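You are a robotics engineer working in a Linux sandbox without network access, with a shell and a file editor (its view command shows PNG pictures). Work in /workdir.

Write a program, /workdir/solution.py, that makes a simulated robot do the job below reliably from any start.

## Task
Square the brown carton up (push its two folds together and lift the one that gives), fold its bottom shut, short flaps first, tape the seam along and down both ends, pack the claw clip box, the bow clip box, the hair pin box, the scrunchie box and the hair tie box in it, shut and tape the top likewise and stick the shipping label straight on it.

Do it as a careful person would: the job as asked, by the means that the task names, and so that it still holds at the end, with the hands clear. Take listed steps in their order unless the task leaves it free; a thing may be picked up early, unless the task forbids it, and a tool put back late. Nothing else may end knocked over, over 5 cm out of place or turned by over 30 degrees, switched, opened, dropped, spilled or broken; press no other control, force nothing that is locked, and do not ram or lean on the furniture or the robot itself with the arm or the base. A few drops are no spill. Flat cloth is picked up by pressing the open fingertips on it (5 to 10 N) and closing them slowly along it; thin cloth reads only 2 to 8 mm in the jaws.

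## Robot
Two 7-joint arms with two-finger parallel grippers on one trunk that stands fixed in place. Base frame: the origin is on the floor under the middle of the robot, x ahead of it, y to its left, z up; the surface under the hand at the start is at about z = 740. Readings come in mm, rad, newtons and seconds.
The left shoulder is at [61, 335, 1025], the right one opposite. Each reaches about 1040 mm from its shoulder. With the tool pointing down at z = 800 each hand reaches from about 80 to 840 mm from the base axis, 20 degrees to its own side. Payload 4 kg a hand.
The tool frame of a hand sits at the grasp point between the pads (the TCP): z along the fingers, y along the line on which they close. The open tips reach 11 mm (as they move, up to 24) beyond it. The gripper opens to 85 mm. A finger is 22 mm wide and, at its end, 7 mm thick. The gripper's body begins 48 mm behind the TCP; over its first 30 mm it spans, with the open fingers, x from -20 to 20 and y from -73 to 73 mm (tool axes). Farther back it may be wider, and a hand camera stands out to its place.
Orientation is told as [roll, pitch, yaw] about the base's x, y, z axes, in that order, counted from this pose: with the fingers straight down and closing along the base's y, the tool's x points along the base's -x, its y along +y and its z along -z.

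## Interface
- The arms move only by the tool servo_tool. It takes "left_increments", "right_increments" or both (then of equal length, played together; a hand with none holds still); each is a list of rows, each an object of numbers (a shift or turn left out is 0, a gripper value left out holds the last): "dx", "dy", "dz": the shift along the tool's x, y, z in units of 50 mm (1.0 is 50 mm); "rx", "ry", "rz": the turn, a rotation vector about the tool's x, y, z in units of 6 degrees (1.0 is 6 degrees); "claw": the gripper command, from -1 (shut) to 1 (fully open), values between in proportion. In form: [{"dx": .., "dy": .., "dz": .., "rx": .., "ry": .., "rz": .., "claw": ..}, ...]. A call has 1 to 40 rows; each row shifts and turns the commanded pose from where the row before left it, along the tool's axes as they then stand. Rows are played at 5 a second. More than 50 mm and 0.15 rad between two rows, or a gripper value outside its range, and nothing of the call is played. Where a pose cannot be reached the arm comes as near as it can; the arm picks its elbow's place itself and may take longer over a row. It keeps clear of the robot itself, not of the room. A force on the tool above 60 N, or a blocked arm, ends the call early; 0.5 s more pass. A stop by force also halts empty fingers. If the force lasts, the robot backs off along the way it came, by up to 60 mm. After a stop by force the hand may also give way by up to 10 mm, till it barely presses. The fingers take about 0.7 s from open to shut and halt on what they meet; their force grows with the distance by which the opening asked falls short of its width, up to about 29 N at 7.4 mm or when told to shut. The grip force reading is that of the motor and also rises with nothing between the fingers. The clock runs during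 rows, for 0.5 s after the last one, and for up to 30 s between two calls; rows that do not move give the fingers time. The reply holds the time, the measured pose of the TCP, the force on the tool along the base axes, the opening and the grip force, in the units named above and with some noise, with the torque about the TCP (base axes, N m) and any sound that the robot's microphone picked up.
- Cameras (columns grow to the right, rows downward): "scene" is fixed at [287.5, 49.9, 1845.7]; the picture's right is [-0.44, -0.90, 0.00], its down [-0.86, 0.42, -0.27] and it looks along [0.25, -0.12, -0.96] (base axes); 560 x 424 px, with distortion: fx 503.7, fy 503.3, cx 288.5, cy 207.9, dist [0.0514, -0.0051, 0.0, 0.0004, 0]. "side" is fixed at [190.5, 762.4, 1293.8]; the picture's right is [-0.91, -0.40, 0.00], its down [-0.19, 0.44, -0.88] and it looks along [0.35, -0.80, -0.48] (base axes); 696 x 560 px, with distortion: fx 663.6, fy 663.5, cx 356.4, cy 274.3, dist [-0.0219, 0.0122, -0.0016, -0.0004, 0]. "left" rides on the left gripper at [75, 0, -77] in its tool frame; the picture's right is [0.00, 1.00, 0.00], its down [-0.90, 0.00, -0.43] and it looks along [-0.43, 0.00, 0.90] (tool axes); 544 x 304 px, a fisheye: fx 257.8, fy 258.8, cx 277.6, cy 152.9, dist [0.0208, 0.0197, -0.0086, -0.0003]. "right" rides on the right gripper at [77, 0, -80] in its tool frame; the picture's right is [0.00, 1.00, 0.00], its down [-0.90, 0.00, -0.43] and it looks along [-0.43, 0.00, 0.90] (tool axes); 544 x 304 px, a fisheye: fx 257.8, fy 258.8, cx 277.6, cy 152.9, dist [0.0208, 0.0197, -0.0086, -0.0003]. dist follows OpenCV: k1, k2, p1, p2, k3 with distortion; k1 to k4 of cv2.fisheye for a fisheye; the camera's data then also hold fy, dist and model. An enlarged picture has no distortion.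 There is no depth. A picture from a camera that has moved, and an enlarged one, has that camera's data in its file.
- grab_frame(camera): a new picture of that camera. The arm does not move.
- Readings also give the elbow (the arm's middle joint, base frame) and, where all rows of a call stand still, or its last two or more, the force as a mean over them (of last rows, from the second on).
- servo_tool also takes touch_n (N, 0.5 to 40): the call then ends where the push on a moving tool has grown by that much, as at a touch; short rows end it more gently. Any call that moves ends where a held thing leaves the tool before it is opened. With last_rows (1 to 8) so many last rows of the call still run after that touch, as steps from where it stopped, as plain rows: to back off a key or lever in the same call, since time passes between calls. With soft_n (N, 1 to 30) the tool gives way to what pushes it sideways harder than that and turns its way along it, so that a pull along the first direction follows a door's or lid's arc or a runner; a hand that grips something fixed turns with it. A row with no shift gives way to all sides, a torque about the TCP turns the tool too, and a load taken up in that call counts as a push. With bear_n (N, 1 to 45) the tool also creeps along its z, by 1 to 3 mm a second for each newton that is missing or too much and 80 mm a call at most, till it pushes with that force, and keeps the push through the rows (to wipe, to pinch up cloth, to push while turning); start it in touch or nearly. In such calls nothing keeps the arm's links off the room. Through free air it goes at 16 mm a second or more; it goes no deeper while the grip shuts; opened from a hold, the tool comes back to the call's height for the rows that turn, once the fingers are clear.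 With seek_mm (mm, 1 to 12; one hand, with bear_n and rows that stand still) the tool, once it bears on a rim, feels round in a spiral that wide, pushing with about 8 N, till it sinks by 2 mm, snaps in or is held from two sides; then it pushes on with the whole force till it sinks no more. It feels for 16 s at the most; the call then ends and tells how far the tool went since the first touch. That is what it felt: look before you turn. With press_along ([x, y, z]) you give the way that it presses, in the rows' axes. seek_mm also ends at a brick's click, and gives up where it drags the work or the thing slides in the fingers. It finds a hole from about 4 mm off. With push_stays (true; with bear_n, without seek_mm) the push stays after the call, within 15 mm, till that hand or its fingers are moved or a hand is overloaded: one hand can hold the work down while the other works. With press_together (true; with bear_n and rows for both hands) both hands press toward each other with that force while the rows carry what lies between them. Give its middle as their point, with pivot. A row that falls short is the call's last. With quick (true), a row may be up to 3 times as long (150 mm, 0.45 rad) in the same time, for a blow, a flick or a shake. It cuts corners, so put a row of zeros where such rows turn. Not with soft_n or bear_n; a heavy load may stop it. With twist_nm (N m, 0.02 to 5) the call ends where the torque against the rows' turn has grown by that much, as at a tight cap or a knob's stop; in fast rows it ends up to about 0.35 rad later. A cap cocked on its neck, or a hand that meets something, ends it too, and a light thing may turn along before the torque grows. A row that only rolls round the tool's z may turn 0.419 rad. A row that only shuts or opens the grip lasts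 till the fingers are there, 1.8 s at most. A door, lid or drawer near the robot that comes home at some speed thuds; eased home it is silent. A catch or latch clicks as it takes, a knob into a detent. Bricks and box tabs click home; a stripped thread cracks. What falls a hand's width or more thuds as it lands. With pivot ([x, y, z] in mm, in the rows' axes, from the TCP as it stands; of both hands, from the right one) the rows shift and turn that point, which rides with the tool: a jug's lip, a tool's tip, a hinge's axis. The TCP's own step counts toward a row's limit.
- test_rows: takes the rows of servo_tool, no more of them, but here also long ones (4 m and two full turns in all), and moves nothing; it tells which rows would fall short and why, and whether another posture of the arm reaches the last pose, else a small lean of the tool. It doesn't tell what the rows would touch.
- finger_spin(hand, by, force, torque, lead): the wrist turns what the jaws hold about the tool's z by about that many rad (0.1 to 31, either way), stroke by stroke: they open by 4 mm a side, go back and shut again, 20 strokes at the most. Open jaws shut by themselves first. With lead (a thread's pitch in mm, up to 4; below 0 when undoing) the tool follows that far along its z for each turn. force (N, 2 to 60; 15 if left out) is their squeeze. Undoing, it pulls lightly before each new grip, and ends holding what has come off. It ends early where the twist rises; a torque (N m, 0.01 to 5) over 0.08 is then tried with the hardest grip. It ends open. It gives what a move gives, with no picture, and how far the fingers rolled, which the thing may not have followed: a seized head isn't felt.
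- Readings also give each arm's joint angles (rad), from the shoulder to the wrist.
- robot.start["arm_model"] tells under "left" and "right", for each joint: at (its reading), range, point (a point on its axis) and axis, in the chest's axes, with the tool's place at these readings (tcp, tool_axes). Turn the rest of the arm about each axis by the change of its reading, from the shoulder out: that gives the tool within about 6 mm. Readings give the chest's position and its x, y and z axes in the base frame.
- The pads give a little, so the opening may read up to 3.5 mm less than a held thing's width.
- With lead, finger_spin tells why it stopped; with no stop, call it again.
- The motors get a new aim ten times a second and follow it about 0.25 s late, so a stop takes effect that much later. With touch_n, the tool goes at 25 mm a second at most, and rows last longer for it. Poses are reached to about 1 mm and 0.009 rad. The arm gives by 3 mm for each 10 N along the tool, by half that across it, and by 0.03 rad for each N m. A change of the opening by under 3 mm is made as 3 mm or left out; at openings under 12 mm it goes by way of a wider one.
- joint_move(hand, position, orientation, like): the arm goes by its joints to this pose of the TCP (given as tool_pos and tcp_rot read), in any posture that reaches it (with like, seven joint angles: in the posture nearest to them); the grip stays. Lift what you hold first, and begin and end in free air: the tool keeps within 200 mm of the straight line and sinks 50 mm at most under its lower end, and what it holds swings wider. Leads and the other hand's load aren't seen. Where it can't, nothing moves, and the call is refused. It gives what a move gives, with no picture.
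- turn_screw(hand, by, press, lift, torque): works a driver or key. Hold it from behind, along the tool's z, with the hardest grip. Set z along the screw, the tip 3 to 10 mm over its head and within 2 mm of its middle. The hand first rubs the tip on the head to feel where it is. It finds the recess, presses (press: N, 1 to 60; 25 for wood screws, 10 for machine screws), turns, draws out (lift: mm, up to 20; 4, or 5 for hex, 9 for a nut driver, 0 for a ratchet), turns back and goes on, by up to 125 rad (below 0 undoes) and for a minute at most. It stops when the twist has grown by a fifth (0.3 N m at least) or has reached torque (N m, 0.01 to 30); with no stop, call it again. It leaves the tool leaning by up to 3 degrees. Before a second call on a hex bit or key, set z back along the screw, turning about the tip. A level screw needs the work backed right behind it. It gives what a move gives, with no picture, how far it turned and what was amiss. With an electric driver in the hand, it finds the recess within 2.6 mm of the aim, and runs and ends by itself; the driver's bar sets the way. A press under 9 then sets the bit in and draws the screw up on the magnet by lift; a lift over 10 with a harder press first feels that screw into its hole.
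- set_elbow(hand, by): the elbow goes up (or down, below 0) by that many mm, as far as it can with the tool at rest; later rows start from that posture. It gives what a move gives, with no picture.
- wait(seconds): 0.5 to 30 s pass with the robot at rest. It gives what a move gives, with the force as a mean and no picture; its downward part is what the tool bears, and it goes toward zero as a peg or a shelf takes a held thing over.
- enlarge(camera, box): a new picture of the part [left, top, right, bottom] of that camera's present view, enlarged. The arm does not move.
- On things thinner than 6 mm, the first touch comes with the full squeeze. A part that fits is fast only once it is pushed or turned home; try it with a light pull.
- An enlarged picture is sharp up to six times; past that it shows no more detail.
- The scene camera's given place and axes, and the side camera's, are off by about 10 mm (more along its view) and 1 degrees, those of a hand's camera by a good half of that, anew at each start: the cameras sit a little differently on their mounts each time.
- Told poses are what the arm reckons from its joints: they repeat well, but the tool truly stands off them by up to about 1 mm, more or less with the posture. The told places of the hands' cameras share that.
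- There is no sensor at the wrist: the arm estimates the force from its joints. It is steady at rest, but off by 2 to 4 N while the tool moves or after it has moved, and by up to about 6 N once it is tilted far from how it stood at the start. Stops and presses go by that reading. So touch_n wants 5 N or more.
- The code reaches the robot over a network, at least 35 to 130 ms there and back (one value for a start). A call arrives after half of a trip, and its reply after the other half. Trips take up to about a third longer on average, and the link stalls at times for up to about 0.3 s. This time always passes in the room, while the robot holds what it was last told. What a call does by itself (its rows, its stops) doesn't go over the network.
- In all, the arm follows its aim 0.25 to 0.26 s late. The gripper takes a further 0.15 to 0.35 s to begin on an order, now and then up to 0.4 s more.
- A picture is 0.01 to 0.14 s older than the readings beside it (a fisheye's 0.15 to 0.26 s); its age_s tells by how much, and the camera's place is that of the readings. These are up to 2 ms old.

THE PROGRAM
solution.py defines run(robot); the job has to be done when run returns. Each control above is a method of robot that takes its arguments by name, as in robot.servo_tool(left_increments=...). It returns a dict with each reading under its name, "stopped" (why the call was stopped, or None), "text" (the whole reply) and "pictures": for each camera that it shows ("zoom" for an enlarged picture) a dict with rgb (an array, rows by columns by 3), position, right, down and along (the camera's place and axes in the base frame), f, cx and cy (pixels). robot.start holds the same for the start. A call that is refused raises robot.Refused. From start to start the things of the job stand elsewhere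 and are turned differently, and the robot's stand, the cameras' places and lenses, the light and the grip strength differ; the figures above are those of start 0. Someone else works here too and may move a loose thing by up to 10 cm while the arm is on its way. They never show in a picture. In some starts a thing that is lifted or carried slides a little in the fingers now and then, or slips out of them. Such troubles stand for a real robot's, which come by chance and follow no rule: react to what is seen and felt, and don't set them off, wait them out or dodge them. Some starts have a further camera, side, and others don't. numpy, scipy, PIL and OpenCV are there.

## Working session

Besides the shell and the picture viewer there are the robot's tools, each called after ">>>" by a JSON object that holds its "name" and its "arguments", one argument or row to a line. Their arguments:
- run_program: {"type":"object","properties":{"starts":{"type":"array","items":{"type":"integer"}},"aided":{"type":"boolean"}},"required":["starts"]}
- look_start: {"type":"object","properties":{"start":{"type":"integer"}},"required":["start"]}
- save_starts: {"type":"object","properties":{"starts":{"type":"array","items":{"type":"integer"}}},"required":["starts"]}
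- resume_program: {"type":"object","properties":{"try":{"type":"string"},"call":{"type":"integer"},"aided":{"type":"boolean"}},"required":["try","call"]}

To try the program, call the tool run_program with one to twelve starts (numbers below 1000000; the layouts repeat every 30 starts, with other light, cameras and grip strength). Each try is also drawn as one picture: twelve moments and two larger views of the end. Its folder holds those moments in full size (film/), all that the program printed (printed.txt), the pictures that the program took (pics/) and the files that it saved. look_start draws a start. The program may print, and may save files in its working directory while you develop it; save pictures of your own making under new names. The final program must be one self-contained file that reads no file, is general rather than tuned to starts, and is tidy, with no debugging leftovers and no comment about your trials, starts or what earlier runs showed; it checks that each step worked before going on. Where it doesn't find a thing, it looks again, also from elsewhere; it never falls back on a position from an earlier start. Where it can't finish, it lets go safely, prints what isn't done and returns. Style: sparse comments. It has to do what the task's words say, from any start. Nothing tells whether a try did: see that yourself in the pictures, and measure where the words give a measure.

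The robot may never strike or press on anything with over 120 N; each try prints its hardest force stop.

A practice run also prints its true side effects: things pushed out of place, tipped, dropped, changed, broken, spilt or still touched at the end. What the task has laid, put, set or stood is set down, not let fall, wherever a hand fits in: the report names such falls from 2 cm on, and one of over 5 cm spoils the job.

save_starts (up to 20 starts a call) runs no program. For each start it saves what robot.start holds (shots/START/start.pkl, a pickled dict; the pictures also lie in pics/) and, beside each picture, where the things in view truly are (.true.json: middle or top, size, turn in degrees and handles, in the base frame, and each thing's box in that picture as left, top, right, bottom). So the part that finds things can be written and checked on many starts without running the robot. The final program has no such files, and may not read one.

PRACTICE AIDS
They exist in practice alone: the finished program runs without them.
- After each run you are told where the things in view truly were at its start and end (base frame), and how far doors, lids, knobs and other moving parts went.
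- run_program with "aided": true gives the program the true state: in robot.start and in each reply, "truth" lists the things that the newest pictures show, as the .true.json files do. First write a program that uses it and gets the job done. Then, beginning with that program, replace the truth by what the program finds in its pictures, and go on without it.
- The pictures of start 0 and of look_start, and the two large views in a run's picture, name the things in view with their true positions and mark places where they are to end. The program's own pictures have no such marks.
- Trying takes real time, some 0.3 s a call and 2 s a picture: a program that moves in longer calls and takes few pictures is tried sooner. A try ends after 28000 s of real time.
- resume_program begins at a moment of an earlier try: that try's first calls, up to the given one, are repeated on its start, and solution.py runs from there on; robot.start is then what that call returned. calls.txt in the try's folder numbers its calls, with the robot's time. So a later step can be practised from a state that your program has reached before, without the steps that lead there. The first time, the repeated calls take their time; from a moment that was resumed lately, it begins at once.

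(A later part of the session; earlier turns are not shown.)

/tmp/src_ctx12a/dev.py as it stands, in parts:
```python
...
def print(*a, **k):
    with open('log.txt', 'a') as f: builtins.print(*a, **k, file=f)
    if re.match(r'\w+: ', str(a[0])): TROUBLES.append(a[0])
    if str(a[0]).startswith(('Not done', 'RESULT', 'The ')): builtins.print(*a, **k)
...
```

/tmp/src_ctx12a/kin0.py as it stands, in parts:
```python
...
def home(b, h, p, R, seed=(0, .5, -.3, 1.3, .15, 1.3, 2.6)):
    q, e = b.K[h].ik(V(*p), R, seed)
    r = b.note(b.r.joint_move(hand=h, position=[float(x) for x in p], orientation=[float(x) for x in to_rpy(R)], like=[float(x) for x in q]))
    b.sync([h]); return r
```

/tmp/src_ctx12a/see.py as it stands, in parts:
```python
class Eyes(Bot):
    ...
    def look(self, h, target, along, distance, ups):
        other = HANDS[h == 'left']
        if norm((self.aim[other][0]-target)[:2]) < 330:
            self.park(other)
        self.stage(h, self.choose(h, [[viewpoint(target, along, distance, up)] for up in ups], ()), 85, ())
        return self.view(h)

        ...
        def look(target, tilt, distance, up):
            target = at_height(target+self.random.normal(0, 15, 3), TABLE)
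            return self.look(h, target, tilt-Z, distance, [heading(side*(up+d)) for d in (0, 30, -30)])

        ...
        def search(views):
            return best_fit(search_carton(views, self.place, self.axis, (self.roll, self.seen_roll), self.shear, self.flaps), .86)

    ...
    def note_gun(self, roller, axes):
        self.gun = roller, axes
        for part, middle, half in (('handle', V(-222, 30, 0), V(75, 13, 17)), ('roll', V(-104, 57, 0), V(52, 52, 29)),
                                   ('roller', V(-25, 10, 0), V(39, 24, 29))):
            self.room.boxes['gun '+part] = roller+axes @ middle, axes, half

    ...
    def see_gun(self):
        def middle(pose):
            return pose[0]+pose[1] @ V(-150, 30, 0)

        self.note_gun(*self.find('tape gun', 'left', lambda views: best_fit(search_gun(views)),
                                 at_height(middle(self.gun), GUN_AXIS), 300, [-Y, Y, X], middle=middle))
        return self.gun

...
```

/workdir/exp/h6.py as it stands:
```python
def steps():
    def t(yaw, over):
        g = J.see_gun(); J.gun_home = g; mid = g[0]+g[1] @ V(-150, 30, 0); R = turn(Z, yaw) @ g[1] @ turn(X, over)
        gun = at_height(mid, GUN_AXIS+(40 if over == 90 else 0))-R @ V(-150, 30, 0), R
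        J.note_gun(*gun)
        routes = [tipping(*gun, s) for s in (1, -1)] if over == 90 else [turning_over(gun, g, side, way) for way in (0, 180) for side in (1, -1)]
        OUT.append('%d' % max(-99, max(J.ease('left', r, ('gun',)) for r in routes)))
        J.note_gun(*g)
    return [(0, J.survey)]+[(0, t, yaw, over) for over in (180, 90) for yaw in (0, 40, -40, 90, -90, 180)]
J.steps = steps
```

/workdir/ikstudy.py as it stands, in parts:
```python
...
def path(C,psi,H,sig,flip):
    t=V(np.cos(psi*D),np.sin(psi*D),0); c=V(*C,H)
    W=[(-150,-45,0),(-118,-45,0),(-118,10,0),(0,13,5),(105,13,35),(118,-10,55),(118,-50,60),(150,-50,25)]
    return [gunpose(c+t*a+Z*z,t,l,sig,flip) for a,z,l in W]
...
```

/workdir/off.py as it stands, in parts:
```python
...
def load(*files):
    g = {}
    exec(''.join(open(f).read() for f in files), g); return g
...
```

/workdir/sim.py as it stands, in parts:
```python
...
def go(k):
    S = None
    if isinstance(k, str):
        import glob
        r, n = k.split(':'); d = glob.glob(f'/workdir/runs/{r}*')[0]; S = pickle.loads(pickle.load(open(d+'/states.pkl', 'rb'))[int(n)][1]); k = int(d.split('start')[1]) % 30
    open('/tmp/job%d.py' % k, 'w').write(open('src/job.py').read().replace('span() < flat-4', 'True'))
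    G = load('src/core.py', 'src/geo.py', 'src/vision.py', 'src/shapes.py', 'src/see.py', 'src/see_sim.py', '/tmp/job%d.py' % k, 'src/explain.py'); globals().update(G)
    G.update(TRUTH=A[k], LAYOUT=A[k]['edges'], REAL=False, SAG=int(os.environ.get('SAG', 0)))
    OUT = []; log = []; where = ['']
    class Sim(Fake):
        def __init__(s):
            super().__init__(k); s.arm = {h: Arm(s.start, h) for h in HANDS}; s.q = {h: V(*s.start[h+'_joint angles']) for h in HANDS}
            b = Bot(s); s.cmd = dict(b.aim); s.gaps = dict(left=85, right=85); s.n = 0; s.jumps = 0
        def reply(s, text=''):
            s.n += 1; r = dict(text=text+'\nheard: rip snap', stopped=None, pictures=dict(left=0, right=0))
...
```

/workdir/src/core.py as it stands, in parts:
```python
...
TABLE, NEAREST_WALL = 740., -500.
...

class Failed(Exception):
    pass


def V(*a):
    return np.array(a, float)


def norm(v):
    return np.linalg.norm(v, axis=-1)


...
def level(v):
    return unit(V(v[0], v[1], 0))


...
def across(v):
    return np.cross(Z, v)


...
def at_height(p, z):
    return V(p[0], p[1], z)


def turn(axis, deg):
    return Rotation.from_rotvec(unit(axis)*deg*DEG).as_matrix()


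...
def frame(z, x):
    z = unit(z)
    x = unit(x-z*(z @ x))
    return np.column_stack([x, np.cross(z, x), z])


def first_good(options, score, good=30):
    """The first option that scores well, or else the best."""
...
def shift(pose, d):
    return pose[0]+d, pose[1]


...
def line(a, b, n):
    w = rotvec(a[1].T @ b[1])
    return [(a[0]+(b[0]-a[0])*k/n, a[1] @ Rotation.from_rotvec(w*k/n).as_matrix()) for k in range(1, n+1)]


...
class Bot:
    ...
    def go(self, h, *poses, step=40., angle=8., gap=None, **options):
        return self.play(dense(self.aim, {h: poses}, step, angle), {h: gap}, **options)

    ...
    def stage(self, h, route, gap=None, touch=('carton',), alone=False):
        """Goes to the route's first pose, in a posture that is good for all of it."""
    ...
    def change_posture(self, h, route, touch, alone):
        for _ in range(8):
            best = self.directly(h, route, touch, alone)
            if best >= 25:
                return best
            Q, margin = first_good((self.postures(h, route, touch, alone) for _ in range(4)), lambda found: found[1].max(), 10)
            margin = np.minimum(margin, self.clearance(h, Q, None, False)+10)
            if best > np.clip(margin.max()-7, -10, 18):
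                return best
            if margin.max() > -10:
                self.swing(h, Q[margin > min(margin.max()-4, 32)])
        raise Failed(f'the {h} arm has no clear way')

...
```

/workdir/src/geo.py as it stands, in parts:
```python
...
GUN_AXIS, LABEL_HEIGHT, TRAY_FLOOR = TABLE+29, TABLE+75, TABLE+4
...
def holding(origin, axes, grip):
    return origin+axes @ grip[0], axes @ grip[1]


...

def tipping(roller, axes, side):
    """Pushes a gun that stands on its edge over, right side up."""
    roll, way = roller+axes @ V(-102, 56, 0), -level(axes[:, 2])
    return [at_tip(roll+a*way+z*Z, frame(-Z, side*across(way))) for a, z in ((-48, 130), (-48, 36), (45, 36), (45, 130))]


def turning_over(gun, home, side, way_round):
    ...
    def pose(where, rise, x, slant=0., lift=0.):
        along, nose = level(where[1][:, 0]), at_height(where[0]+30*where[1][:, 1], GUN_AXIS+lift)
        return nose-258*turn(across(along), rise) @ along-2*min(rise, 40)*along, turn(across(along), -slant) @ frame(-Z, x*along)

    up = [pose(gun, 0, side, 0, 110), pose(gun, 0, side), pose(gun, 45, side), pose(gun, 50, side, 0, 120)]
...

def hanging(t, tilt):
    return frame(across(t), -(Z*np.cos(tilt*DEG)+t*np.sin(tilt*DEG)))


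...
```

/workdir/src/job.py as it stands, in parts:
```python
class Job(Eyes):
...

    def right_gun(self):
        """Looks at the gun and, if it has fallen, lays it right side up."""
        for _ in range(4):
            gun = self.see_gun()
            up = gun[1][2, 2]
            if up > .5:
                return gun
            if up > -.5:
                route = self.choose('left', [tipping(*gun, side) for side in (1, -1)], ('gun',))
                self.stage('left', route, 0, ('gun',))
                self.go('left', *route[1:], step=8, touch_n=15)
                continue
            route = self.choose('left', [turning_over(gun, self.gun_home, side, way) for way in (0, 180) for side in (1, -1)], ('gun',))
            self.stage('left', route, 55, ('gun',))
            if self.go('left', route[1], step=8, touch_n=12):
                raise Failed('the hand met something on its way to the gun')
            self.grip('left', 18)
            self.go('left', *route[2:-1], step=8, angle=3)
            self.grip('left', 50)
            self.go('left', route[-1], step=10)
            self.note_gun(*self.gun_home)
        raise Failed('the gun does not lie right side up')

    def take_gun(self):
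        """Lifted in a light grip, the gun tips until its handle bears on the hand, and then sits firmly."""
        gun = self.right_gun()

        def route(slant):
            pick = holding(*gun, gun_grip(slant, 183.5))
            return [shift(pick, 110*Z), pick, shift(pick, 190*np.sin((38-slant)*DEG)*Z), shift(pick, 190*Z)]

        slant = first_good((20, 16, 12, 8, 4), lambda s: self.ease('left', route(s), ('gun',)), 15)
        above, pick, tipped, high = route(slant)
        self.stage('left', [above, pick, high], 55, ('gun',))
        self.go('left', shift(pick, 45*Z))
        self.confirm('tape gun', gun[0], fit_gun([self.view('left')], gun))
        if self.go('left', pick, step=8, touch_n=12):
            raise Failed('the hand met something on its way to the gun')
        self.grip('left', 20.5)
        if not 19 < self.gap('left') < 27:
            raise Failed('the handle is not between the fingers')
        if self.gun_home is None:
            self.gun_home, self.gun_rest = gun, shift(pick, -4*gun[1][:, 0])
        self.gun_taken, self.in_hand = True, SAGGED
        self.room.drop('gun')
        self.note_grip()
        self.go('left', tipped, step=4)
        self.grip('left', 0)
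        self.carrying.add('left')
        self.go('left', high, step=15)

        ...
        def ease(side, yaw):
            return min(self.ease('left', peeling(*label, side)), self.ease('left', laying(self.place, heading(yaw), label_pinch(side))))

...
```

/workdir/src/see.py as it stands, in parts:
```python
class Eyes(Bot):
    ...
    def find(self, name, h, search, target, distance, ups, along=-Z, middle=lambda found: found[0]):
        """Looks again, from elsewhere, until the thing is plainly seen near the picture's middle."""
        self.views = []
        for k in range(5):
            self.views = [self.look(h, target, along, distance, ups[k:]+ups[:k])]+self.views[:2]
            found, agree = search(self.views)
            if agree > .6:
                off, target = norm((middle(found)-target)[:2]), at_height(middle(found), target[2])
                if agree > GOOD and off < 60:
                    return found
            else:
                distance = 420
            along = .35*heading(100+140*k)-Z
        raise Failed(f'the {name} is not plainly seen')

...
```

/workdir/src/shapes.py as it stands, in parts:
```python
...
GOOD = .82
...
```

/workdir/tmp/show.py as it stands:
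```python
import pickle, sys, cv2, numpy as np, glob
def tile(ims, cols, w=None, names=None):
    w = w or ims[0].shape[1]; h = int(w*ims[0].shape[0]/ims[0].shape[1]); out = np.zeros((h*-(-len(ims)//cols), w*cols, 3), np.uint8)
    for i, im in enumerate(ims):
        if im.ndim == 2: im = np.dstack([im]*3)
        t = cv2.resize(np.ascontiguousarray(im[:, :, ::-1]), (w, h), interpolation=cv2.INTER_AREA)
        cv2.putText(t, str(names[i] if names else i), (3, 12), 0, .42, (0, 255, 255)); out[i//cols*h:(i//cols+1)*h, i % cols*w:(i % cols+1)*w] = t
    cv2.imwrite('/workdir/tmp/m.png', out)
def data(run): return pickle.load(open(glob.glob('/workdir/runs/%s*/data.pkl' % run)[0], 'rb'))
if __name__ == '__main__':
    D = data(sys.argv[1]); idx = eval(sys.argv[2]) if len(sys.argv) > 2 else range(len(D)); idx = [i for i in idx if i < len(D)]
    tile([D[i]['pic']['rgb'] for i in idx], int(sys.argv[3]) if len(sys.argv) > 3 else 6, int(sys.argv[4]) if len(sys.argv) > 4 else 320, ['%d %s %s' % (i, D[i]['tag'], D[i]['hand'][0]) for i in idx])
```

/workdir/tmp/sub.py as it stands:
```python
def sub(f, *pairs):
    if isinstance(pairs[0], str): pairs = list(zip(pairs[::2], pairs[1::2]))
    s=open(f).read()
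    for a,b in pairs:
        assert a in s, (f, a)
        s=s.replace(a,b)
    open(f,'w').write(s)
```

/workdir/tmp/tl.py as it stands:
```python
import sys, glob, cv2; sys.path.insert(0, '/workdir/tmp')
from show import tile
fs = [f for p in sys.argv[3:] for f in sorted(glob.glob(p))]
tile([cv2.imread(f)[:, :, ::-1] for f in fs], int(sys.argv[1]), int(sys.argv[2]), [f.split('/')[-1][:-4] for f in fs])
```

```bash
cd /workdir && cat > tmp/e.py <<'E'
from sub import sub
sub('src/geo.py', """        return nose-258*turn(across(along), rise) @ along-2*min(rise, 40)*along, turn(across(along), -slant) @ frame(-Z, x*along)
""", """        nose[0] -= min(rise, 40)*np.interp(nose[0], (600, 740), (0, 2))
        return nose-258*turn(across(along), rise) @ along, turn(across(along), -slant) @ frame(-Z, x*along)
""")
E
python3 tmp/e.py; HOOK=exp/h6.py LIM=-50 python3 sim.py 0 1 2 3 5 7 8 11 15 19 | cut -c1-200; python3 build.py real add=exp/g1.py
```

```text
0 ok 68 55 46 44 3 51 99 99 99 99 99 99 
1 ok 14 14 14 14 14 14 99 99 99 99 99 99 
2 ok 22 22 22 22 22 22 99 99 99 96 99 99 
3 ok 54 51 59 59 -7 59 99 99 99 99 99 99 
5 ok 39 39 38 39 -5 25 99 99 99 99 99 99 
7 ok 34 35 35 34 19 35 99 99 99 99 99 99 
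8 ok 21 21 21 21 21 21 99 99 99 99 99 99 
11 ok 64 65 65 55 17 38 99 99 99 99 99 99 
15 ok 38 38 36 38 0 38 99 99 99 99 99 99 
19 ok 66 52 69 48 -6 55 99 99 99 99 99 99 
```

>>> {"name": "run_program", "arguments": {
  "starts": [60,63,67,71],
  "aided": true
}}

```text
start 60: the program ran to its end; ended at 493 s after 282 calls; force stops 0; side effects: none; picture: runs/071_start60/film.png
truly, at the start (base frame, mm): brown carton middle [535.0, -15.0, 742.0], turned -103.0 degrees; claw clip box middle [573.0, -518.0, 761.0], turned 158.0 degrees; brown carton inside top [496.0, -6.0, 818.0], turned -103.0 degrees; bow clip box middle [484.0, -477.0, 757.0], turned 153.0 degrees; hair pin box middle [604.0, -458.0, 754.0], turned 154.0 degrees; scrunchie box middle [521.0, -379.0, 761.0], turned 160.0 degrees; hair tie box middle [628.0, -398.0, 758.0], turned 157.0 degrees; shipping label middle [596.0, 381.0, 815.0], turned -107.0 degrees; brown carton left bottom flap middle [464.0, 32.0, 748.0], turned to 0.0 degrees (shut 90.0, open 0.0); brown carton front bottom flap middle [453.0, 4.0, 742.0], turned to 0.0 degrees (shut 90.0, open 0.0); brown carton back bottom flap middle [419.0, -142.0, 751.0], turned to 0.0 degrees (shut 90.0, open 0.0); brown carton left wall middle [542.0, 14.0, 748.0], turned to 2.0 degrees (shut 90.0, open 0.0); brown carton back wall middle [501.0, -161.0, 751.0], turned to 178.0 degrees (shut 90.0, open 0.0); brown carton left top flap middle [619.0, -4.0, 748.0], turned to 0.0 degrees (shut 90.0, open 0.0); white order tray middle [556.0, -438.0, 747.0], turned 156.0 degrees; brown carton front top flap middle [616.0, -34.0, 742.0], turned to 0.0 degrees (shut 90.0, open 0.0)
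truly, at the end (base frame, mm): brown carton middle [535.0, -15.0, 742.0], turned -103.0 degrees; claw clip box middle [573.0, -518.0, 761.0], turned 158.0 degrees; brown carton inside top [496.0, -6.0, 818.0], turned -103.0 degrees; bow clip box middle [484.0, -477.0, 757.0], turned 153.0 degrees; hair pin box middle [604.0, -458.0, 754.0], turned 154.0 degrees; scrunchie box middle [521.0, -379.0, 761.0], turned 160.0 degrees; hair tie box middle [628.0, -398.0, 758.0], turned 157.0 degrees; shipping label middle [596.0, 381.0, 815.0], turned -107.0 degrees; white order tray middle [556.0, -438.0, 747.0], turned 156.0 degrees; label feeder middle [629.0, 371.0, 793.0], turned -107.0 degrees; blue tape gun middle [669.0, 261.0, 817.0], turned -97.0 degrees; brown carton right top flap middle [572.0, -209.0, 744.0], turned to -0.0 degrees (shut 90.0, open 0.0); brown carton back wall middle [501.0, -161.0, 751.0], turned to 178.0 degrees (shut 90.0, open 0.0); brown carton back bottom flap middle [419.0, -142.0, 751.0], turned to 0.0 degrees (shut 90.0, open 0.0); brown carton back top flap middle [582.0, -180.0, 751.0], turned to 0.0 degrees (shut 90.0, open 0.0)
truly, parts that move: brown carton left bottom flap turns from 90 (shut) to 0 (open) degrees: 0 at the start, 0 to 0 on the way, 0 at the end; brown carton front bottom flap turns from 90 (shut) to 0 (open) degrees: 0 at the start, 0 to 0 on the way, 0 at the end; brown carton back bottom flap turns from 90 (shut) to 0 (open) degrees: 0 at the start, 0 to 0 on the way, 0 at the end; brown carton left wall turns from 90 (shut) to 0 (open) degrees: 2 at the start, 2 to 2 on the way, 2 at the end; brown carton back wall turns from 90 (shut) to 0 (open) degrees: 178 at the start, 178 to 178 on the way, 178 at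 the end; brown carton left top flap turns from 90 (shut) to 0 (open) degrees: 0 at the start, 0 to 0 on the way, 0 at the end; brown carton front top flap turns from 90 (shut) to 0 (open) degrees: 0 at the start, 0 to 0 on the way, 0 at the end; brown carton back top flap turns from 90 (shut) to 0 (open) degrees: 0 at the start, 0 to 0 on the way, 0 at the end
Not done: back, drop, back, drop, back, drop, back
RESULT 487 s real, 7 troubles: back: the left arm has no clear way; back: the left arm has no clear way; back: the left arm has no clear way; back: the left arm has no clear way

start 63: the program ran to its end; ended at 658 s after 330 calls; force stops 0; side effects: none; picture: runs/071_start63/film.png
truly, at the start (base frame, mm): brown carton middle [474.0, -54.0, 742.0], turned -96.0 degrees; claw clip box middle [339.0, -457.0, 761.0], turned 77.0 degrees; brown carton inside top [435.0, -50.0, 818.0], turned -96.0 degrees; bow clip box middle [367.0, -363.0, 757.0], turned 72.0 degrees; hair pin box middle [404.0, -479.0, 754.0], turned 73.0 degrees; scrunchie box middle [469.0, -384.0, 761.0], turned 79.0 degrees; hair tie box middle [466.0, -494.0, 758.0], turned 76.0 degrees; shipping label middle [509.0, 334.0, 815.0], turned -81.0 degrees; brown carton left bottom flap middle [398.0, -16.0, 748.0], turned to 0.0 degrees (shut 90.0, open 0.0); brown carton front bottom flap middle [391.0, -46.0, 742.0], turned to 0.0 degrees (shut 90.0, open 0.0); brown carton left wall middle [477.0, -24.0, 748.0], turned to 2.0 degrees (shut 90.0, open 0.0); brown carton left top flap middle [557.0, -32.0, 748.0], turned to 0.0 degrees (shut 90.0, open 0.0); brown carton back bottom flap middle [376.0, -195.0, 751.0], turned to 0.0 degrees (shut 90.0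, open 0.0); blue tape gun middle [484.0, 188.0, 769.0], turned 1.0 degrees; white order tray middle [416.0, -428.0, 747.0], turned 75.0 degrees; brown carton front top flap middle [558.0, -62.0, 742.0], turned to 0.0 degrees (shut 90.0, open 0.0)
truly, at the end (base frame, mm): brown carton middle [474.0, -54.0, 742.0], turned -96.0 degrees; claw clip box middle [339.0, -457.0, 761.0], turned 77.0 degrees; brown carton inside top [435.0, -50.0, 818.0], turned -96.0 degrees; bow clip box middle [367.0, -363.0, 757.0], turned 72.0 degrees; hair pin box middle [404.0, -479.0, 754.0], turned 73.0 degrees; scrunchie box middle [469.0, -384.0, 761.0], turned 79.0 degrees; hair tie box middle [466.0, -494.0, 758.0], turned 76.0 degrees; shipping label middle [510.0, 333.0, 814.0], turned -79.0 degrees; label feeder middle [543.0, 340.0, 793.0], turned -79.0 degrees; blue tape gun middle [630.0, 258.0, 794.0], turned 178.0 degrees; white order tray middle [416.0, -428.0, 747.0], turned 75.0 degrees; brown carton right bottom flap middle [377.0, -225.0, 744.0], turned to -0.0 degrees (shut 90.0, open 0.0); brown carton back wall middle [460.0, -203.0, 751.0], turned to 178.0 degrees (shut 90.0, open 0.0); brown carton right top flap middle [536.0, -241.0, 744.0], turned to -0.0 degrees (shut 90.0, open 0.0); brown carton back bottom flap middle [376.0, -195.0, 751.0], turned to 0.0 degrees (shut 90.0, open 0.0); brown carton back top flap middle [543.0, -211.0, 751.0], turned to 0.0 degrees (shut 90.0, open 0.0)
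truly, parts that move: brown carton left bottom flap turns from 90 (shut) to 0 (open) degrees: 0 at the start, 0 to 0 on the way, 0 at the end; brown carton front bottom flap turns from 90 (shut) to 0 (open) degrees: 0 at the start, 0 to 0 on the way, 0 at the end; brown carton left wall turns from 90 (shut) to 0 (open) degrees: 2 at the start, 2 to 2 on the way, 2 at the end; brown carton left top flap turns from 90 (shut) to 0 (open) degrees: 0 at the start, 0 to 0 on the way, 0 at the end; brown carton back bottom flap turns from 90 (shut) to 0 (open) degrees: 0 at the start, 0 to 0 on the way, 0 at the end; brown carton front top flap turns from 90 (shut) to 0 (open) degrees: 0 at the start, 0 to 0 on the way, 0 at the end; brown carton back wall turns from 90 (shut) to 0 (open) degrees: 178 at the start, 178 to 178 on the way, 178 at the end; brown carton right bottom flap turns from 90 (shut) to 0 (open) degrees: -0 at the start, -0 to -0 on the way, -0 at the end
Not done: back, drop, back, drop, back, drop, back
RESULT 721 s real, 7 troubles: back: the gun does not lie right side up; back: the left arm has no clear way; back: the left arm has no clear way; back: the left arm has no clear way

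start 67: the program ran to its end; ended at 470 s after 288 calls; force stops 0; side effects: ct gun on the floor; picture: runs/071_start67/film.png
truly, at the start (base frame, mm): brown carton middle [469.0, 49.0, 742.0], turned -96.0 degrees; claw clip box middle [562.0, -418.0, 761.0], turned -171.0 degrees; brown carton inside top [430.0, 54.0, 818.0], turned -96.0 degrees; bow clip box middle [464.0, -428.0, 757.0], turned -176.0 degrees; hair pin box middle [557.0, -350.0, 754.0], turned -175.0 degrees; scrunchie box middle [446.0, -326.0, 761.0], turned -169.0 degrees; hair tie box middle [548.0, -287.0, 758.0], turned -172.0 degrees; shipping label middle [531.0, 478.0, 815.0], turned -97.0 degrees; brown carton left top flap middle [552.0, 70.0, 748.0], turned to 0.0 degrees (shut 90.0, open 0.0); brown carton left wall middle [472.0, 79.0, 748.0], turned to 2.0 degrees (shut 90.0, open 0.0); brown carton front top flap middle [552.0, 40.0, 742.0], turned to 0.0 degrees (shut 90.0, open 0.0); white order tray middle [506.0, -358.0, 747.0], turned -173.0 degrees; brown carton left bottom flap middle [393.0, 88.0, 748.0], turned to 0.0 degrees (shut 90.0, open 0.0); brown carton front bottom flap middle [386.0, 59.0, 742.0], turned to 0.0 degrees (shut 90.0, open 0.0); brown carton back wall middle [452.0, -100.0, 751.0], turned to 178.0 degrees (shut 90.0, open 0.0); brown carton back top flap middle [535.0, -109.0, 751.0], turned to 0.0 degrees (shut 90.0, open 0.0)
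truly, at the end (base frame, mm): claw clip box middle [562.0, -418.0, 761.0], turned -171.0 degrees; brown carton inside top [430.0, 54.0, 818.0], turned -96.0 degrees; bow clip box middle [464.0, -428.0, 757.0], turned -176.0 degrees; hair pin box middle [557.0, -350.0, 754.0], turned -175.0 degrees; scrunchie box middle [446.0, -326.0, 761.0], turned -169.0 degrees; hair tie box middle [548.0, -287.0, 758.0], turned -172.0 degrees; shipping label middle [531.0, 478.0, 815.0], turned -97.0 degrees; white order tray middle [506.0, -358.0, 747.0], turned -173.0 degrees; label feeder middle [565.0, 474.0, 793.0], turned -97.0 degrees; brown carton right top flap middle [528.0, -138.0, 744.0], turned to -0.0 degrees (shut 90.0, open 0.0); brown carton right bottom flap middle [369.0, -120.0, 744.0], turned to -0.0 degrees (shut 90.0, open 0.0); brown carton back wall middle [452.0, -100.0, 751.0], turned to 178.0 degrees (shut 90.0, open 0.0); brown carton back top flap middle [535.0, -109.0, 751.0], turned to 0.0 degrees (shut 90.0, open 0.0); brown carton left bottom flap middle [393.0, 88.0, 748.0], turned to 0.0 degrees (shut 90.0, open 0.0); brown carton back bottom flap middle [369.0, -90.0, 751.0], turned to 0.0 degrees (shut 90.0, open 0.0); brown carton left wall middle [472.0, 79.0, 748.0], turned to 2.0 degrees (shut 90.0, open 0.0)
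truly, parts that move: brown carton left top flap turns from 90 (shut) to 0 (open) degrees: 0 at the start, 0 to 0 on the way, 0 at the end; brown carton left wall turns from 90 (shut) to 0 (open) degrees: 2 at the start, 2 to 2 on the way, 2 at the end; brown carton front top flap turns from 90 (shut) to 0 (open) degrees: 0 at the start, 0 to 0 on the way, 0 at the end; brown carton left bottom flap turns from 90 (shut) to 0 (open) degrees: 0 at the start, 0 to 0 on the way, 0 at the end; brown carton front bottom flap turns from 90 (shut) to 0 (open) degrees: 0 at the start, 0 to 0 on the way, 0 at the end; brown carton back wall turns from 90 (shut) to 0 (open) degrees: 178 at the start, 178 to 178 on the way, 178 at the end; brown carton back top flap turns from 90 (shut) to 0 (open) degrees: 0 at the start, 0 to 0 on the way, 0 at the end; brown carton right bottom flap turns from 90 (shut) to 0 (open) degrees: -0 at the start, -0 to -0 on the way, -0 at the end
Not done: flip, back, drop, back, drop, back, drop, back
RESULT 457 s real, 7 troubles: flip: left hand out of reach, approached as far as the arm can: row 1 ; flip: the tape gun is not plainly seen; flip: the tape gun is not plainly seen; flip: the tape gun is not plainly seen

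start 71: the program ran to its end; ended at 589 s after 308 calls; force stops 0; side effects: none; picture: runs/071_start71/film.png
truly, at the start (base frame, mm): brown carton middle [595.0, 143.0, 742.0], turned -88.0 degrees; claw clip box middle [673.0, -412.0, 761.0], turned 175.0 degrees; brown carton inside top [555.0, 141.0, 818.0], turned -88.0 degrees; bow clip box middle [576.0, -398.0, 757.0], turned 170.0 degrees; hair pin box middle [686.0, -345.0, 754.0], turned 171.0 degrees; scrunchie box middle [583.0, -294.0, 761.0], turned 177.0 degrees; hair tie box middle [691.0, -281.0, 758.0], turned 174.0 degrees; shipping label middle [651.0, 509.0, 815.0], turned -104.0 degrees; brown carton left bottom flap middle [514.0, 170.0, 748.0], turned to 0.0 degrees (shut 90.0, open 0.0); brown carton front bottom flap middle [511.0, 140.0, 742.0], turned to 0.0 degrees (shut 90.0, open 0.0); brown carton left wall middle [594.0, 173.0, 748.0], turned to 2.0 degrees (shut 90.0, open 0.0); blue tape gun middle [616.0, 334.0, 769.0], turned -1.0 degrees; brown carton left top flap middle [674.0, 175.0, 748.0], turned to 0.0 degrees (shut 90.0, open 0.0); brown carton back bottom flap middle [515.0, -10.0, 751.0], turned to 0.0 degrees (shut 90.0, open 0.0); white order tray middle [634.0, -341.0, 747.0], turned 173.0 degrees; brown carton front top flap middle [679.0, 145.0, 742.0], turned to 0.0 degrees (shut 90.0, open 0.0)
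truly, at the end (base frame, mm): brown carton middle [597.0, 144.0, 742.0], turned -91.0 degrees; claw clip box middle [673.0, -412.0, 761.0], turned 175.0 degrees; brown carton inside top [558.0, 144.0, 818.0], turned -91.0 degrees; bow clip box middle [576.0, -398.0, 757.0], turned 170.0 degrees; hair pin box middle [686.0, -345.0, 754.0], turned 171.0 degrees; scrunchie box middle [583.0, -294.0, 761.0], turned 177.0 degrees; hair tie box middle [691.0, -281.0, 758.0], turned 174.0 degrees; shipping label middle [651.0, 509.0, 815.0], turned -104.0 degrees; blue tape gun middle [600.0, 331.0, 769.0], turned 3.0 degrees; label feeder middle [684.0, 501.0, 793.0], turned -104.0 degrees; brown carton left wall middle [598.0, 174.0, 748.0], turned to 2.0 degrees (shut 90.0, open 0.0); brown carton left top flap middle [678.0, 172.0, 748.0], turned to 0.3 degrees (shut 90.0, open 0.0); brown carton left bottom flap middle [518.0, 175.0, 748.0], turned to 0.4 degrees (shut 90.0, open 0.0); brown carton front top flap middle [681.0, 142.0, 742.0], turned to 0.0 degrees (shut 90.0, open 0.0); brown carton front bottom flap middle [514.0, 145.0, 742.0], turned to -0.0 degrees (shut 90.0, open 0.0); carton leaflet middle [923.0, 123.0, 873.0], turned -86.0 degrees
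truly, parts that move: brown carton left bottom flap turns from 90 (shut) to 0 (open) degrees: 0 at the start, 0 to 0.4 on the way, 0.4 at the end; brown carton front bottom flap turns from 90 (shut) to 0 (open) degrees: 0 at the start, 0 to 0 on the way, -0 at the end; brown carton left wall turns from 90 (shut) to 0 (open) degrees: 2 at the start, 2 to 2 on the way, 2 at the end; brown carton left top flap turns from 90 (shut) to 0 (open) degrees: 0 at the start, 0 to 0.4 on the way, 0.3 at the end; brown carton back bottom flap turns from 90 (shut) to 0 (open) degrees: 0 at the start, 0 to 0 on the way, 0 at the end; brown carton front top flap turns from 90 (shut) to 0 (open) degrees: 0 at the start, 0 to 0 on the way, 0 at the end; brown carton back wall turns from 90 (shut) to 0 (open) degrees: 178 at the start, 178 to 178 on the way, 178 at the end; brown carton back top flap turns from 90 (shut) to 0 (open) degrees: 0 at the start, 0 to 0 on the way, 0 at the end
RESULT 664 s real, 0 troubles:
```

```bash
cd /workdir && for s in 71 60 63 67; do echo == $s; grep -v ' jm \|^#\|set_elbow\|^survey\|^put_gun\|^right_gun' runs/071_start$s/log.txt | cut -c1-140 | sed -n 2,32p; done
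```

```text
== 71
    see_gun @12 [521,316,769] up [0,0,10] err [-1,-2,0] 0.7 tilt 0 [98]
    confirm tape gun [2,0,0] 0.97
take_gun t=137 l[0,1,-6] r[-1,3,1] bw=178 lw=2 | c[595,143,742] y-88 t0
    see_gun @14 [518,315,769] up [0,0,10] err [-1,-2,0] 0.4 tilt 0 [98]
    see_gun @15 [518,314,769] up [0,0,10] err [-1,-3,0] 0.5 tilt 0 [99]
   G 0 ('[585,334,865]', '[521,315,933]', 'yaw 1 tilt 46') gap 22.0 [-1,2,-2]
   G 1 ('[510,331,954]', '[528,315,1046]', 'yaw -176 tilt 101') gap 22.0 [0,0,-4]
   G 3 ('[562,301,958]', '[547,317,1050]', 'yaw 5 tilt 100') gap 22.0 [0,0,-5]
   G 4 ('[590,301,960]', '[562,316,1049]', 'yaw 3 tilt 107') gap 22.0 [0,1,-5]
   G 5 ('[616,301,881]', '[569,315,963]', 'yaw 3 tilt 120') gap 22.0 [0,2,1]
   G 7 ('[564,300,839]', '[484,314,889]', 'yaw 2 tilt 148') gap 22.0 [0,2,-2]
   G flipped ('[597,295,768]', '[503,312,761]', 'yaw 0 tilt 174') gap 50.0 [0,0,0]
    see_gun @16+3 [502,311,763] up [0,0,-10] err [-1,-1,2] 0.1 tilt 174 [99,98,98]
    see_gun @19 [519,316,769] up [0,0,10] err [0,0,0] 0.7 tilt 0 [98]
    confirm tape gun [2,-2,0] 0.96
take_gun t=329 l[-2,0,-4] r[0,2,0] bw=178 lw=2 | c[599,137,742] y-91 t0
    see_gun @21 [515,314,769] up [0,0,10] err [-1,-2,0] 0.6 tilt 0 [99]
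   G back ('[610,333,769]', '[516,316,769]', 'yaw 0 tilt 0') gap 85.2 [-1,-1,1]
    see_gun @22 [516,314,769] up [0,0,10] err [0,-2,0] 0.6 tilt 0 [98]
    confirm tape gun [2,0,0] 0.97
take_gun t=385 l[-1,1,-6] r[-5,3,2] bw=178 lw=2 | c[599,137,742] y-91 t0
   G dropped ('[566,292,769]', '[483,245,769]', 'yaw 19 tilt 0') gap 39.6 [0,2,-1]
    see_gun @24+2 [482,243,769] up [0,0,10] err [-1,-2,0] 0.6 tilt 0 [99,97]
    confirm tape gun [3,2,0] 0.95
take_gun t=423 l[-1,1,-6] r[-4,2,3] lw=2 | c[597,144,742] y-91 t0
    see_gun @27 [512,312,769] up [0,0,10] err [0,-2,0] 0.4 tilt 0 [99]
   G back ('[606,333,769]', '[512,314,769]', 'yaw 1 tilt 0') gap 85.2 [-1,-2,2]
    see_gun @28 [512,312,769] up [0,0,10] err [0,-2,0] 0.5 tilt 0 [99]
    confirm tape gun [2,1,0] 0.97
take_gun t=466 l[-1,-1,-5] r[-1,2,2] bw=178 lw=2 | c[597,144,742] y-91 t0
   G dropped ('[576,311,769]', '[487,275,769]', 'yaw 12 tilt 0') gap 39.6 [-1,0,-1]
== 60
    see_gun @12 [501,196,769] up [0,0,10] err [0,-2,0] 0.7 tilt 0 [99]
    confirm tape gun [1,0,0] 0.96
take_gun t=136 l[0,0,-4] r[0,0,1] lw=2 | c[535,-15,742] y-103 t0
    see_gun @14 [498,193,769] up [0,0,10] err [-1,-2,0] 0.2 tilt 0 [99]
    see_gun @15 [498,193,769] up [0,0,10] err [-1,-2,0] 0.3 tilt 0 [99]
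   G 0 ('[572,206,865]', '[507,190,932]', 'yaw -2 tilt 46') gap 22.1 [0,-1,-3]
   G 1 ('[588,207,1000]', '[523,191,1067]', 'yaw -1 tilt 46') gap 22.1 [1,0,-6]
   G 3 ('[669,261,817]', '[679,337,873]', 'yaw -97 tilt 90') gap 18.5 [1,0,0]
   G 4 ('[669,261,817]', '[679,337,873]', 'yaw -97 tilt 90') gap 18.5 [-3,2,-1]
   G 5 ('[669,261,817]', '[679,337,873]', 'yaw -97 tilt 90') gap 18.5 [-2,0,0]
   G 7 ('[669,261,817]', '[679,337,873]', 'yaw -97 tilt 90') gap 18.5 [-1,0,1]
   G flipped ('[669,261,817]', '[679,337,873]', 'yaw -97 tilt 90') gap 50.4 [0,-1,0]
take_gun t=240 l[0,0,0] r[-1,0,0] bw=178 | c[535,-15,742] y-103 t0
back: the left arm has no clear way
take_gun t=280 l[0,0,-1] r[0,0,1] bw=178 | c[535,-15,742] y-103 t0
back: the left arm has no clear way
take_gun t=316 l[0,1,1] r[0,1,0] bw=178 | c[535,-15,742] y-103 t0
back: the left arm has no clear way
take_gun t=360 l[-1,1,0] r[0,0,-1] bw=178 | c[535,-15,742] y-103 t0
back: the left arm has no clear way
take_gun t=401 l[0,0,-1] r[0,1,0] lw=2 | c[535,-15,742] y-103 t0
back: the left arm has no clear way
take_gun t=435 l[1,0,-1] r[1,2,0] bw=178 | c[535,-15,742] y-103 t0
back: the left arm has no clear way
take_gun t=476 l[0,1,0] r[0,0,0] bw=178 | c[535,-15,742] y-103 t0
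back: the left arm has no clear way
Not done: back, drop, back, drop, back, drop, back
RESULT 487 s real, 7 troubles: back: the left arm has no clear way; back: the left arm has no clear way; back: the left arm has no clear way
== 63
    see_gun @12 [391,168,769] up [0,0,10] err [0,-2,0] -0.1 tilt 0 [99]
    confirm tape gun [2,0,0] 0.95
take_gun t=126 l[0,0,-2] r[0,-2,-1] bw=178 lw=2 | c[474,-54,742] y-96 t0
    see_gun @14 [387,170,769] up [0,0,10] err [-2,1,0] 0.4 tilt 0 [98]
    see_gun @15 [387,170,769] up [0,0,10] err [-2,1,0] 0.4 tilt 0 [98]
   G 0 ('[522,191,865]', '[457,172,932]', 'yaw 1 tilt 46') gap 22.1 [0,0,-1]
   G 1 ('[533,191,994]', '[474,172,1066]', 'yaw 2 tilt 50') gap 22.1 [1,0,-3]
   G 3 ('[635,263,789]', '[722,297,772]', 'yaw -159 tilt 90') gap 16.9 [0,0,1]
   G 4 ('[635,263,789]', '[722,297,772]', 'yaw -159 tilt 90') gap 16.9 [0,0,1]
   G 5 ('[635,263,789]', '[722,297,772]', 'yaw -159 tilt 90') gap 16.9 [0,0,2]
   G 7 ('[635,263,789]', '[722,297,772]', 'yaw -159 tilt 90') gap 16.9 [0,-1,2]
   G flipped ('[635,263,789]', '[722,297,772]', 'yaw -159 tilt 90') gap 49.9 [0,-1,1]
    see_gun @16+2 [715,294,788] up [4,-9,0] err [-7,-3,16] 0.4 tilt 90 [77,93]
    see_gun @18+2 [720,282,784] up [4,-9,0] err [-4,-5,12] -0.8 tilt 90 [66,89]
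    see_gun @20+3 [725,286,775] up [5,-9,0] err [0,0,3] 0.7 tilt 90 [67,93,92]
    see_gun @23+3 [726,284,774] up [4,-9,1] err [0,0,2] 0.5 tilt 90 [67,93,94]
    STOP stopped in row 22 (left hand): the force on the tool changed by as much as was a t=326 [0.3, -1.0, 1.0] [0.3, -1.6, 1.3]
take_gun t=326 l[0,-1,1] r[0,-2,1] lw=2 | c[474,-54,742] y-96 t0
back: the gun does not lie right side up
    see_gun @26+4 [722,267,780] up [4,-8,5] err [-2,1,3] -1.5 tilt 67 [73,68,88,86]
    STOP stopped in row 19 (left hand): the force on the tool changed by as much as was a t=380 [1.8, -2.7, 1.5] [-0.4, -1.9, 1.0]
    see_gun @30+4 [718,266,781] up [4,-8,5] err [-6,1,4] -2.3 tilt 66 [71,68,86,85]
take_gun t=415 l[-1,0,1] r[0,-1,0] bw=178 lw=2 | c[474,-54,742] y-96 t0
back: the left arm has no clear way
    see_gun @34+4 [722,265,779] up [3,-8,5] err [-2,0,2] -2.3 tilt 66 [70,67,87,87]
    STOP stopped in row 18 (left hand): the force on the tool changed by as much as was a t=462 [0.3, -1.5, 4.3] [0.4, -1.3, -0.1]
    see_gun @38+4 [722,264,778] up [3,-8,5] err [-1,1,1] -1.5 tilt 65 [71,67,87,88]
take_gun t=492 l[0,0,1] r[0,-1,0] bw=178 lw=2 | c[474,-54,742] y-96 t0
back: the left arm has no clear way
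    see_gun @42+4 [722,264,779] up [3,-8,5] err [-1,1,2] -1.8 tilt 65 [71,67,87,87]
take_gun t=532 l[-1,0,2] r[0,-1,1] bw=178 lw=2 | c[474,-54,742] y-96 t0
== 67
    see_gun @12 [430,287,769] up [0,0,10] err [-1,-2,0] 0.9 tilt 0 [98]
    confirm tape gun [3,0,0] 0.98
take_gun t=128 l[1,0,-5] r[-2,1,0] bw=178 lw=2 | c[469,49,742] y-96 t0
    see_gun @14 [427,286,769] up [0,0,10] err [0,-2,0] 0.2 tilt 0 [98]
    see_gun @15 [427,286,769] up [0,0,10] err [0,-2,0] 0.3 tilt 0 [98]
   G 0 ('[540,293,865]', '[474,280,932]', 'yaw -4 tilt 46') gap 21.9 [1,0,-4]
   G 1 ('[558,292,1002]', '[491,279,1069]', 'yaw -4 tilt 46') gap 21.9 [-1,0,-5]
   G 3 ('[445,262,987]', '[492,278,1068]', 'yaw 178 tilt 60') gap 21.9 [-1,1,-4]
   G 4 ('[517,258,964]', '[510,276,1057]', 'yaw -8 tilt 95') gap 21.9 [0,1,-4]
   G 5 ('[518,272,886]', '[513,277,980]', 'yaw 56 tilt 94') gap 25.7 [-2,-2,20]
   G 7 ('[370,343,848]', '[412,301,922]', 'yaw 120 tilt 53') gap 42.8 [4,0,12]
flip: left hand out of reach, approached as far as the arm can: row 1 (row 1: the arm can't take that pose from this posture; short by 0.0 m
    NOTE heard: thud t=229
    NOTE heard: thud, thud t=231
flip: the tape gun is not plainly seen
flip: the tape gun is not plainly seen
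flip: the tape gun is not plainly seen
flip: the tape gun is not plainly seen
flip: the tape gun is not plainly seen
flip: the tape gun is not plainly seen
Not done: flip, back, drop, back, drop, back, drop, back
RESULT 457 s real, 7 troubles: flip: left hand out of reach, approached as far as the arm can: row 1 ; flip: the tape gun is not plainly see
```

```bash
cd /workdir && python3 tmp/tl.py 6 250 'runs/071_start60/f*.png' 'runs/071_start63/f*.png' 'runs/071_start71/f*.png'; ls runs/071_start60/*.png
```

```text
runs/071_start60/f00.png
runs/071_start60/f01.png
runs/071_start60/f03.png
runs/071_start60/f04.png
runs/071_start60/f05.png
runs/071_start60/f07.png
runs/071_start60/film.png
```

View /workdir/tmp/m.png

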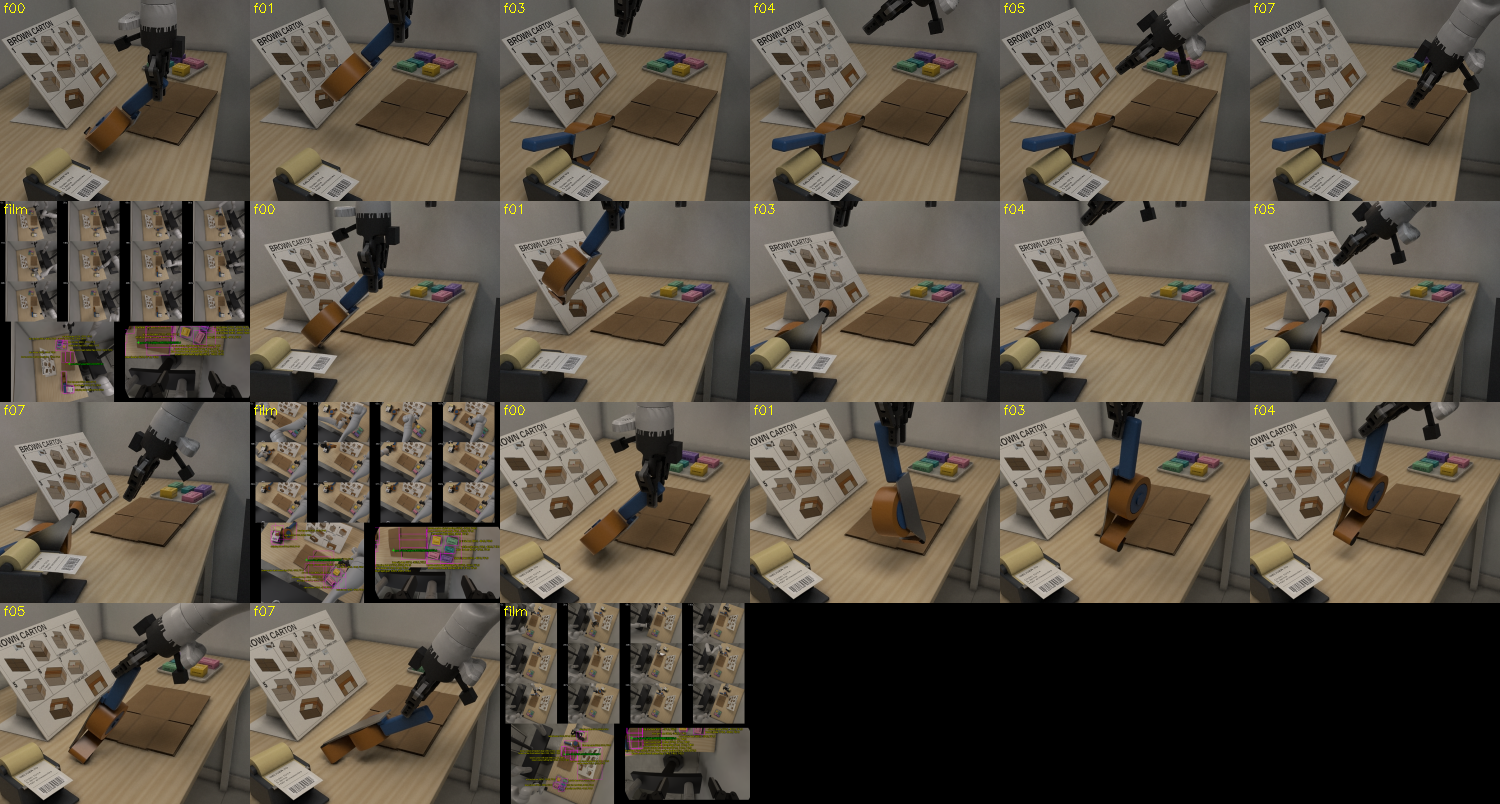

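```bash
cd /workdir && python3 - <<'E'
import re
s=open('src/geo.py').read()
a=s.index('def tipping('); b=s.index('def hanging(')
s=s[:a]+'''def off_its_edge(gun, home, side, about):
    """Takes a gun that stands on its edge by the roll, and sets it down leaning toward its proper side."""
    up = np.sign(gun[1][2, 1])
    grip = V(-110, 56+34*up, 0), frame(-up*Y, side*X)
    middle, axes = home[0]+home[1] @ V(-150, 30, 0), turn(Z, about) @ home[1] @ turn(X, 50*up)
    pick = holding(*gun, grip)
    rest = holding(at_height(middle-axes @ V(-150, 30, 0), TABLE+68-37*up), axes, grip)
    return [shift(pick, -110*pick[1][:, 2]), pick], [pick], [shift(pick, 130*Z), shift(rest, 130*Z), rest, shift(rest, -90*rest[1][:, 2])]


def off_its_back(gun, home, side, about):
    """Raises the end of the handle till the gun hangs from it, and lays the gun back on its other side."""

    def pose(where, rise, x, slant=0., lift=0.):
        along, nose = level(where[1][:, 0]), at_height(where[0]+30*where[1][:, 1], GUN_AXIS+lift)
        nose[0] -= min(rise, 40)*np.interp(nose[0], (600, 740), (0, 2))
        return nose-262*turn(across(along), rise) @ along, turn(across(along), -slant) @ frame(-Z, x*along)

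    first, last = pose(gun, 60, side, 0, 110), pose(home, 65, -side, 10, 90)
    halfway = (first[0]+last[0])/2, turn(Z, about) @ line(first, last, 2)[0][1]
    down = [pose(home, rise, -side, rise*.65) for rise in range(65, -1, -13)]
    return ([pose(gun, 0, side, 0, 110), pose(gun, 0, side)], [pose(gun, rise, side) for rise in range(20, 81, 20)],
            [first, halfway, last, shift(down[0], 90*Z), *down, shift(down[-1], 120*Z)])


'''+s[b:]
open('src/geo.py','w').write(s)
s=open('src/job.py').read()
a=s.index('    def right_gun('); b=s.index('    def take_gun(')
s=s[:a]+'''    def right_gun(self, gun):
        on_edge = gun[1][2, 2] > -.7
        ways = [(off_its_edge if on_edge else off_its_back)(gun, self.gun_home, side, about) for about in (0, 180) for side in (1, -1)]
        come, pivot, carry = first_good(ways, lambda way: self.ease('left', sum(way, []), ('gun',)), 15)
        self.stage('left', come+pivot+carry, 75, ('gun',))
        if self.go('left', come[1], step=8, touch_n=12):
            raise Failed('the hand met something on its way to the gun')
        self.grip('left', 0 if on_edge else 20.5)
        self.go('left', *pivot, step=5)
        self.grip('left', 0)
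        self.note_gun(*self.gun_home)
        self.go('left', *carry[:-1], step=8, angle=3)
        self.grip('left', 75)
        self.go('left', carry[-1], step=8)

'''+s[b:]
s=s.replace('''        gun = self.right_gun()
''','''        gun = self.see_gun()
        for _ in range(3):
            if gun[1][2, 2] < .7:
                self.right_gun(gun)
                gun = self.see_gun()
''')
open('src/job.py','w').write(s)
E
cat > tmp/e.py <<'E'
from sub import sub
sub('src/core.py', """class Failed(Exception):
    pass
""", """class Failed(Exception):
    pass


class NoWay(Failed):
    pass
""", "raise Failed(f'the {h} arm has no clear way')", "raise NoWay(f'the {h} arm has no clear way')")
sub('src/see.py', """        for k in range(5):
            self.views = [self.look(h, target, along, distance, ups[k:]+ups[:k])]+self.views[:2]
            found, agree = search(self.views)
            if agree > .6:
                off, target = norm((middle(found)-target)[:2]), at_height(middle(found), target[2])
                if agree > GOOD and off < 60:
                    return found
            else:
                distance = 420
""", """        for k in range(6):
            with suppress(NoWay):
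                self.views = [self.look(h, target, along, distance, ups[k:]+ups[:k])]+self.views[:2]
                found, agree = search(self.views)
                if agree > .6:
                    off, target = norm((middle(found)-target)[:2]), at_height(middle(found), target[2])
                    if agree > GOOD and off < 60:
                        return found
                else:
                    distance = 420
""")
E
python3 tmp/e.py; cat > exp/h6.py <<'E'
def steps():
    def t(yaw, over):
        g = J.see_gun(); J.gun_home = g; mid = g[0]+g[1] @ V(-150, 30, 0); R = turn(Z, yaw) @ g[1] @ turn(X, over)
        gun = at_height(mid, GUN_AXIS+{90: 10, -90: 50}.get(over, 0))-R @ V(-150, 30, 0), R
        J.note_gun(*gun)
        routes = [sum((off_its_back if over == 180 else off_its_edge)(gun, g, side, way), []) for way in (0, 180) for side in (1, -1)]
        OUT.append('%d' % max(-99, max(J.ease('left', r, ('gun',)) for r in routes)))
        J.note_gun(*g)
    return [(0, J.survey)]+[(0, t, yaw, over) for over in (180, 90, -90) for yaw in (0, 40, -40, 90, 180)]
J.steps = steps
E
HOOK=exp/h6.py LIM=-50 python3 sim.py 0 1 2 3 5 7 8 11 15 19 | cut -c1-200; grep -n 'jm\|REFUSED' runs/071_start60/log.txt | tail -5;  python3 - <<'E'
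import sys; sys.path[:0]=['/workdir/tmp','/workdir']
import pickle
D=pickle.load(open('/workdir/runs/071_start60/data.pkl','rb')); print([(i,d['tag'],int(d['t']),d['pose'][0].astype(int).tolist()) for i,d in enumerate(D)][14:24])
E
```

```text
0 ok 52 53 47 49 54 86 80 49 87 93 79 73 90 77 45 
1 ok 20 20 20 20 20 90 88 76 82 66 73 70 79 71 78 
2 ok 28 28 28 28 28 89 84 82 77 64 74 78 77 86 74 
3 ok 51 53 60 62 63 76 75 85 73 71 69 68 90 70 75 
5 ok 54 54 57 57 56 78 65 87 80 84 71 56 99 73 84 
7 ok 46 53 53 53 53 95 90 82 90 78 97 84 98 93 83 
8 ok 32 32 32 32 32 80 91 81 81 75 73 85 98 74 95 
11 ok 66 70 74 53 46 93 92 78 98 99 92 86 99 85 76 
15 ok 41 42 33 42 42 80 75 89 68 60 76 74 76 78 64 
19 ok 52 58 69 58 55 73 74 56 74 91 65 67 88 67 76 
63:    jm r [ 430. -400. 1110.] [ 0.8  0.3  1.2  1.5  2.9 -1.5 -2.7]
74:    jm r [ 475. -394. 1122.] [ 0.7  0.3  1.2  1.5  2.8 -1.5 -2.7]
75:    jm r [ 430. -400. 1110.] [ 0.8  0.3  1.5  1.5  2.8 -1.6 -2.5]
83:    jm r [ 441. -373. 1102.] [ 0.7  0.3  1.3  1.5  2.8 -1.6 -2.6]
84:    jm r [ 430. -400. 1110.] [ 0.9  0.4  1.6  1.5  2.7 -1.6 -2.4]
[(14, 'see_gun', 154, [585, 227, 966]), (15, 'see_gun', 157, [583, 226, 966]), (16, 'see_gun', 222, [582, 226, 967]), (17, 'see_gun', 227, [566, 86, 1071]), (18, 'see_gun', 233, [710, 498, 1075]), (19, 'see_gun', 238, [593, 404, 1073]), (20, 'see_gun', 258, [584, 224, 966]), (21, 'see_gun', 263, [568, 86, 1071]), (22, 'see_gun', 270, [712, 498, 1073]), (23, 'see_gun', 278, [655, 347, 1072])]
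```

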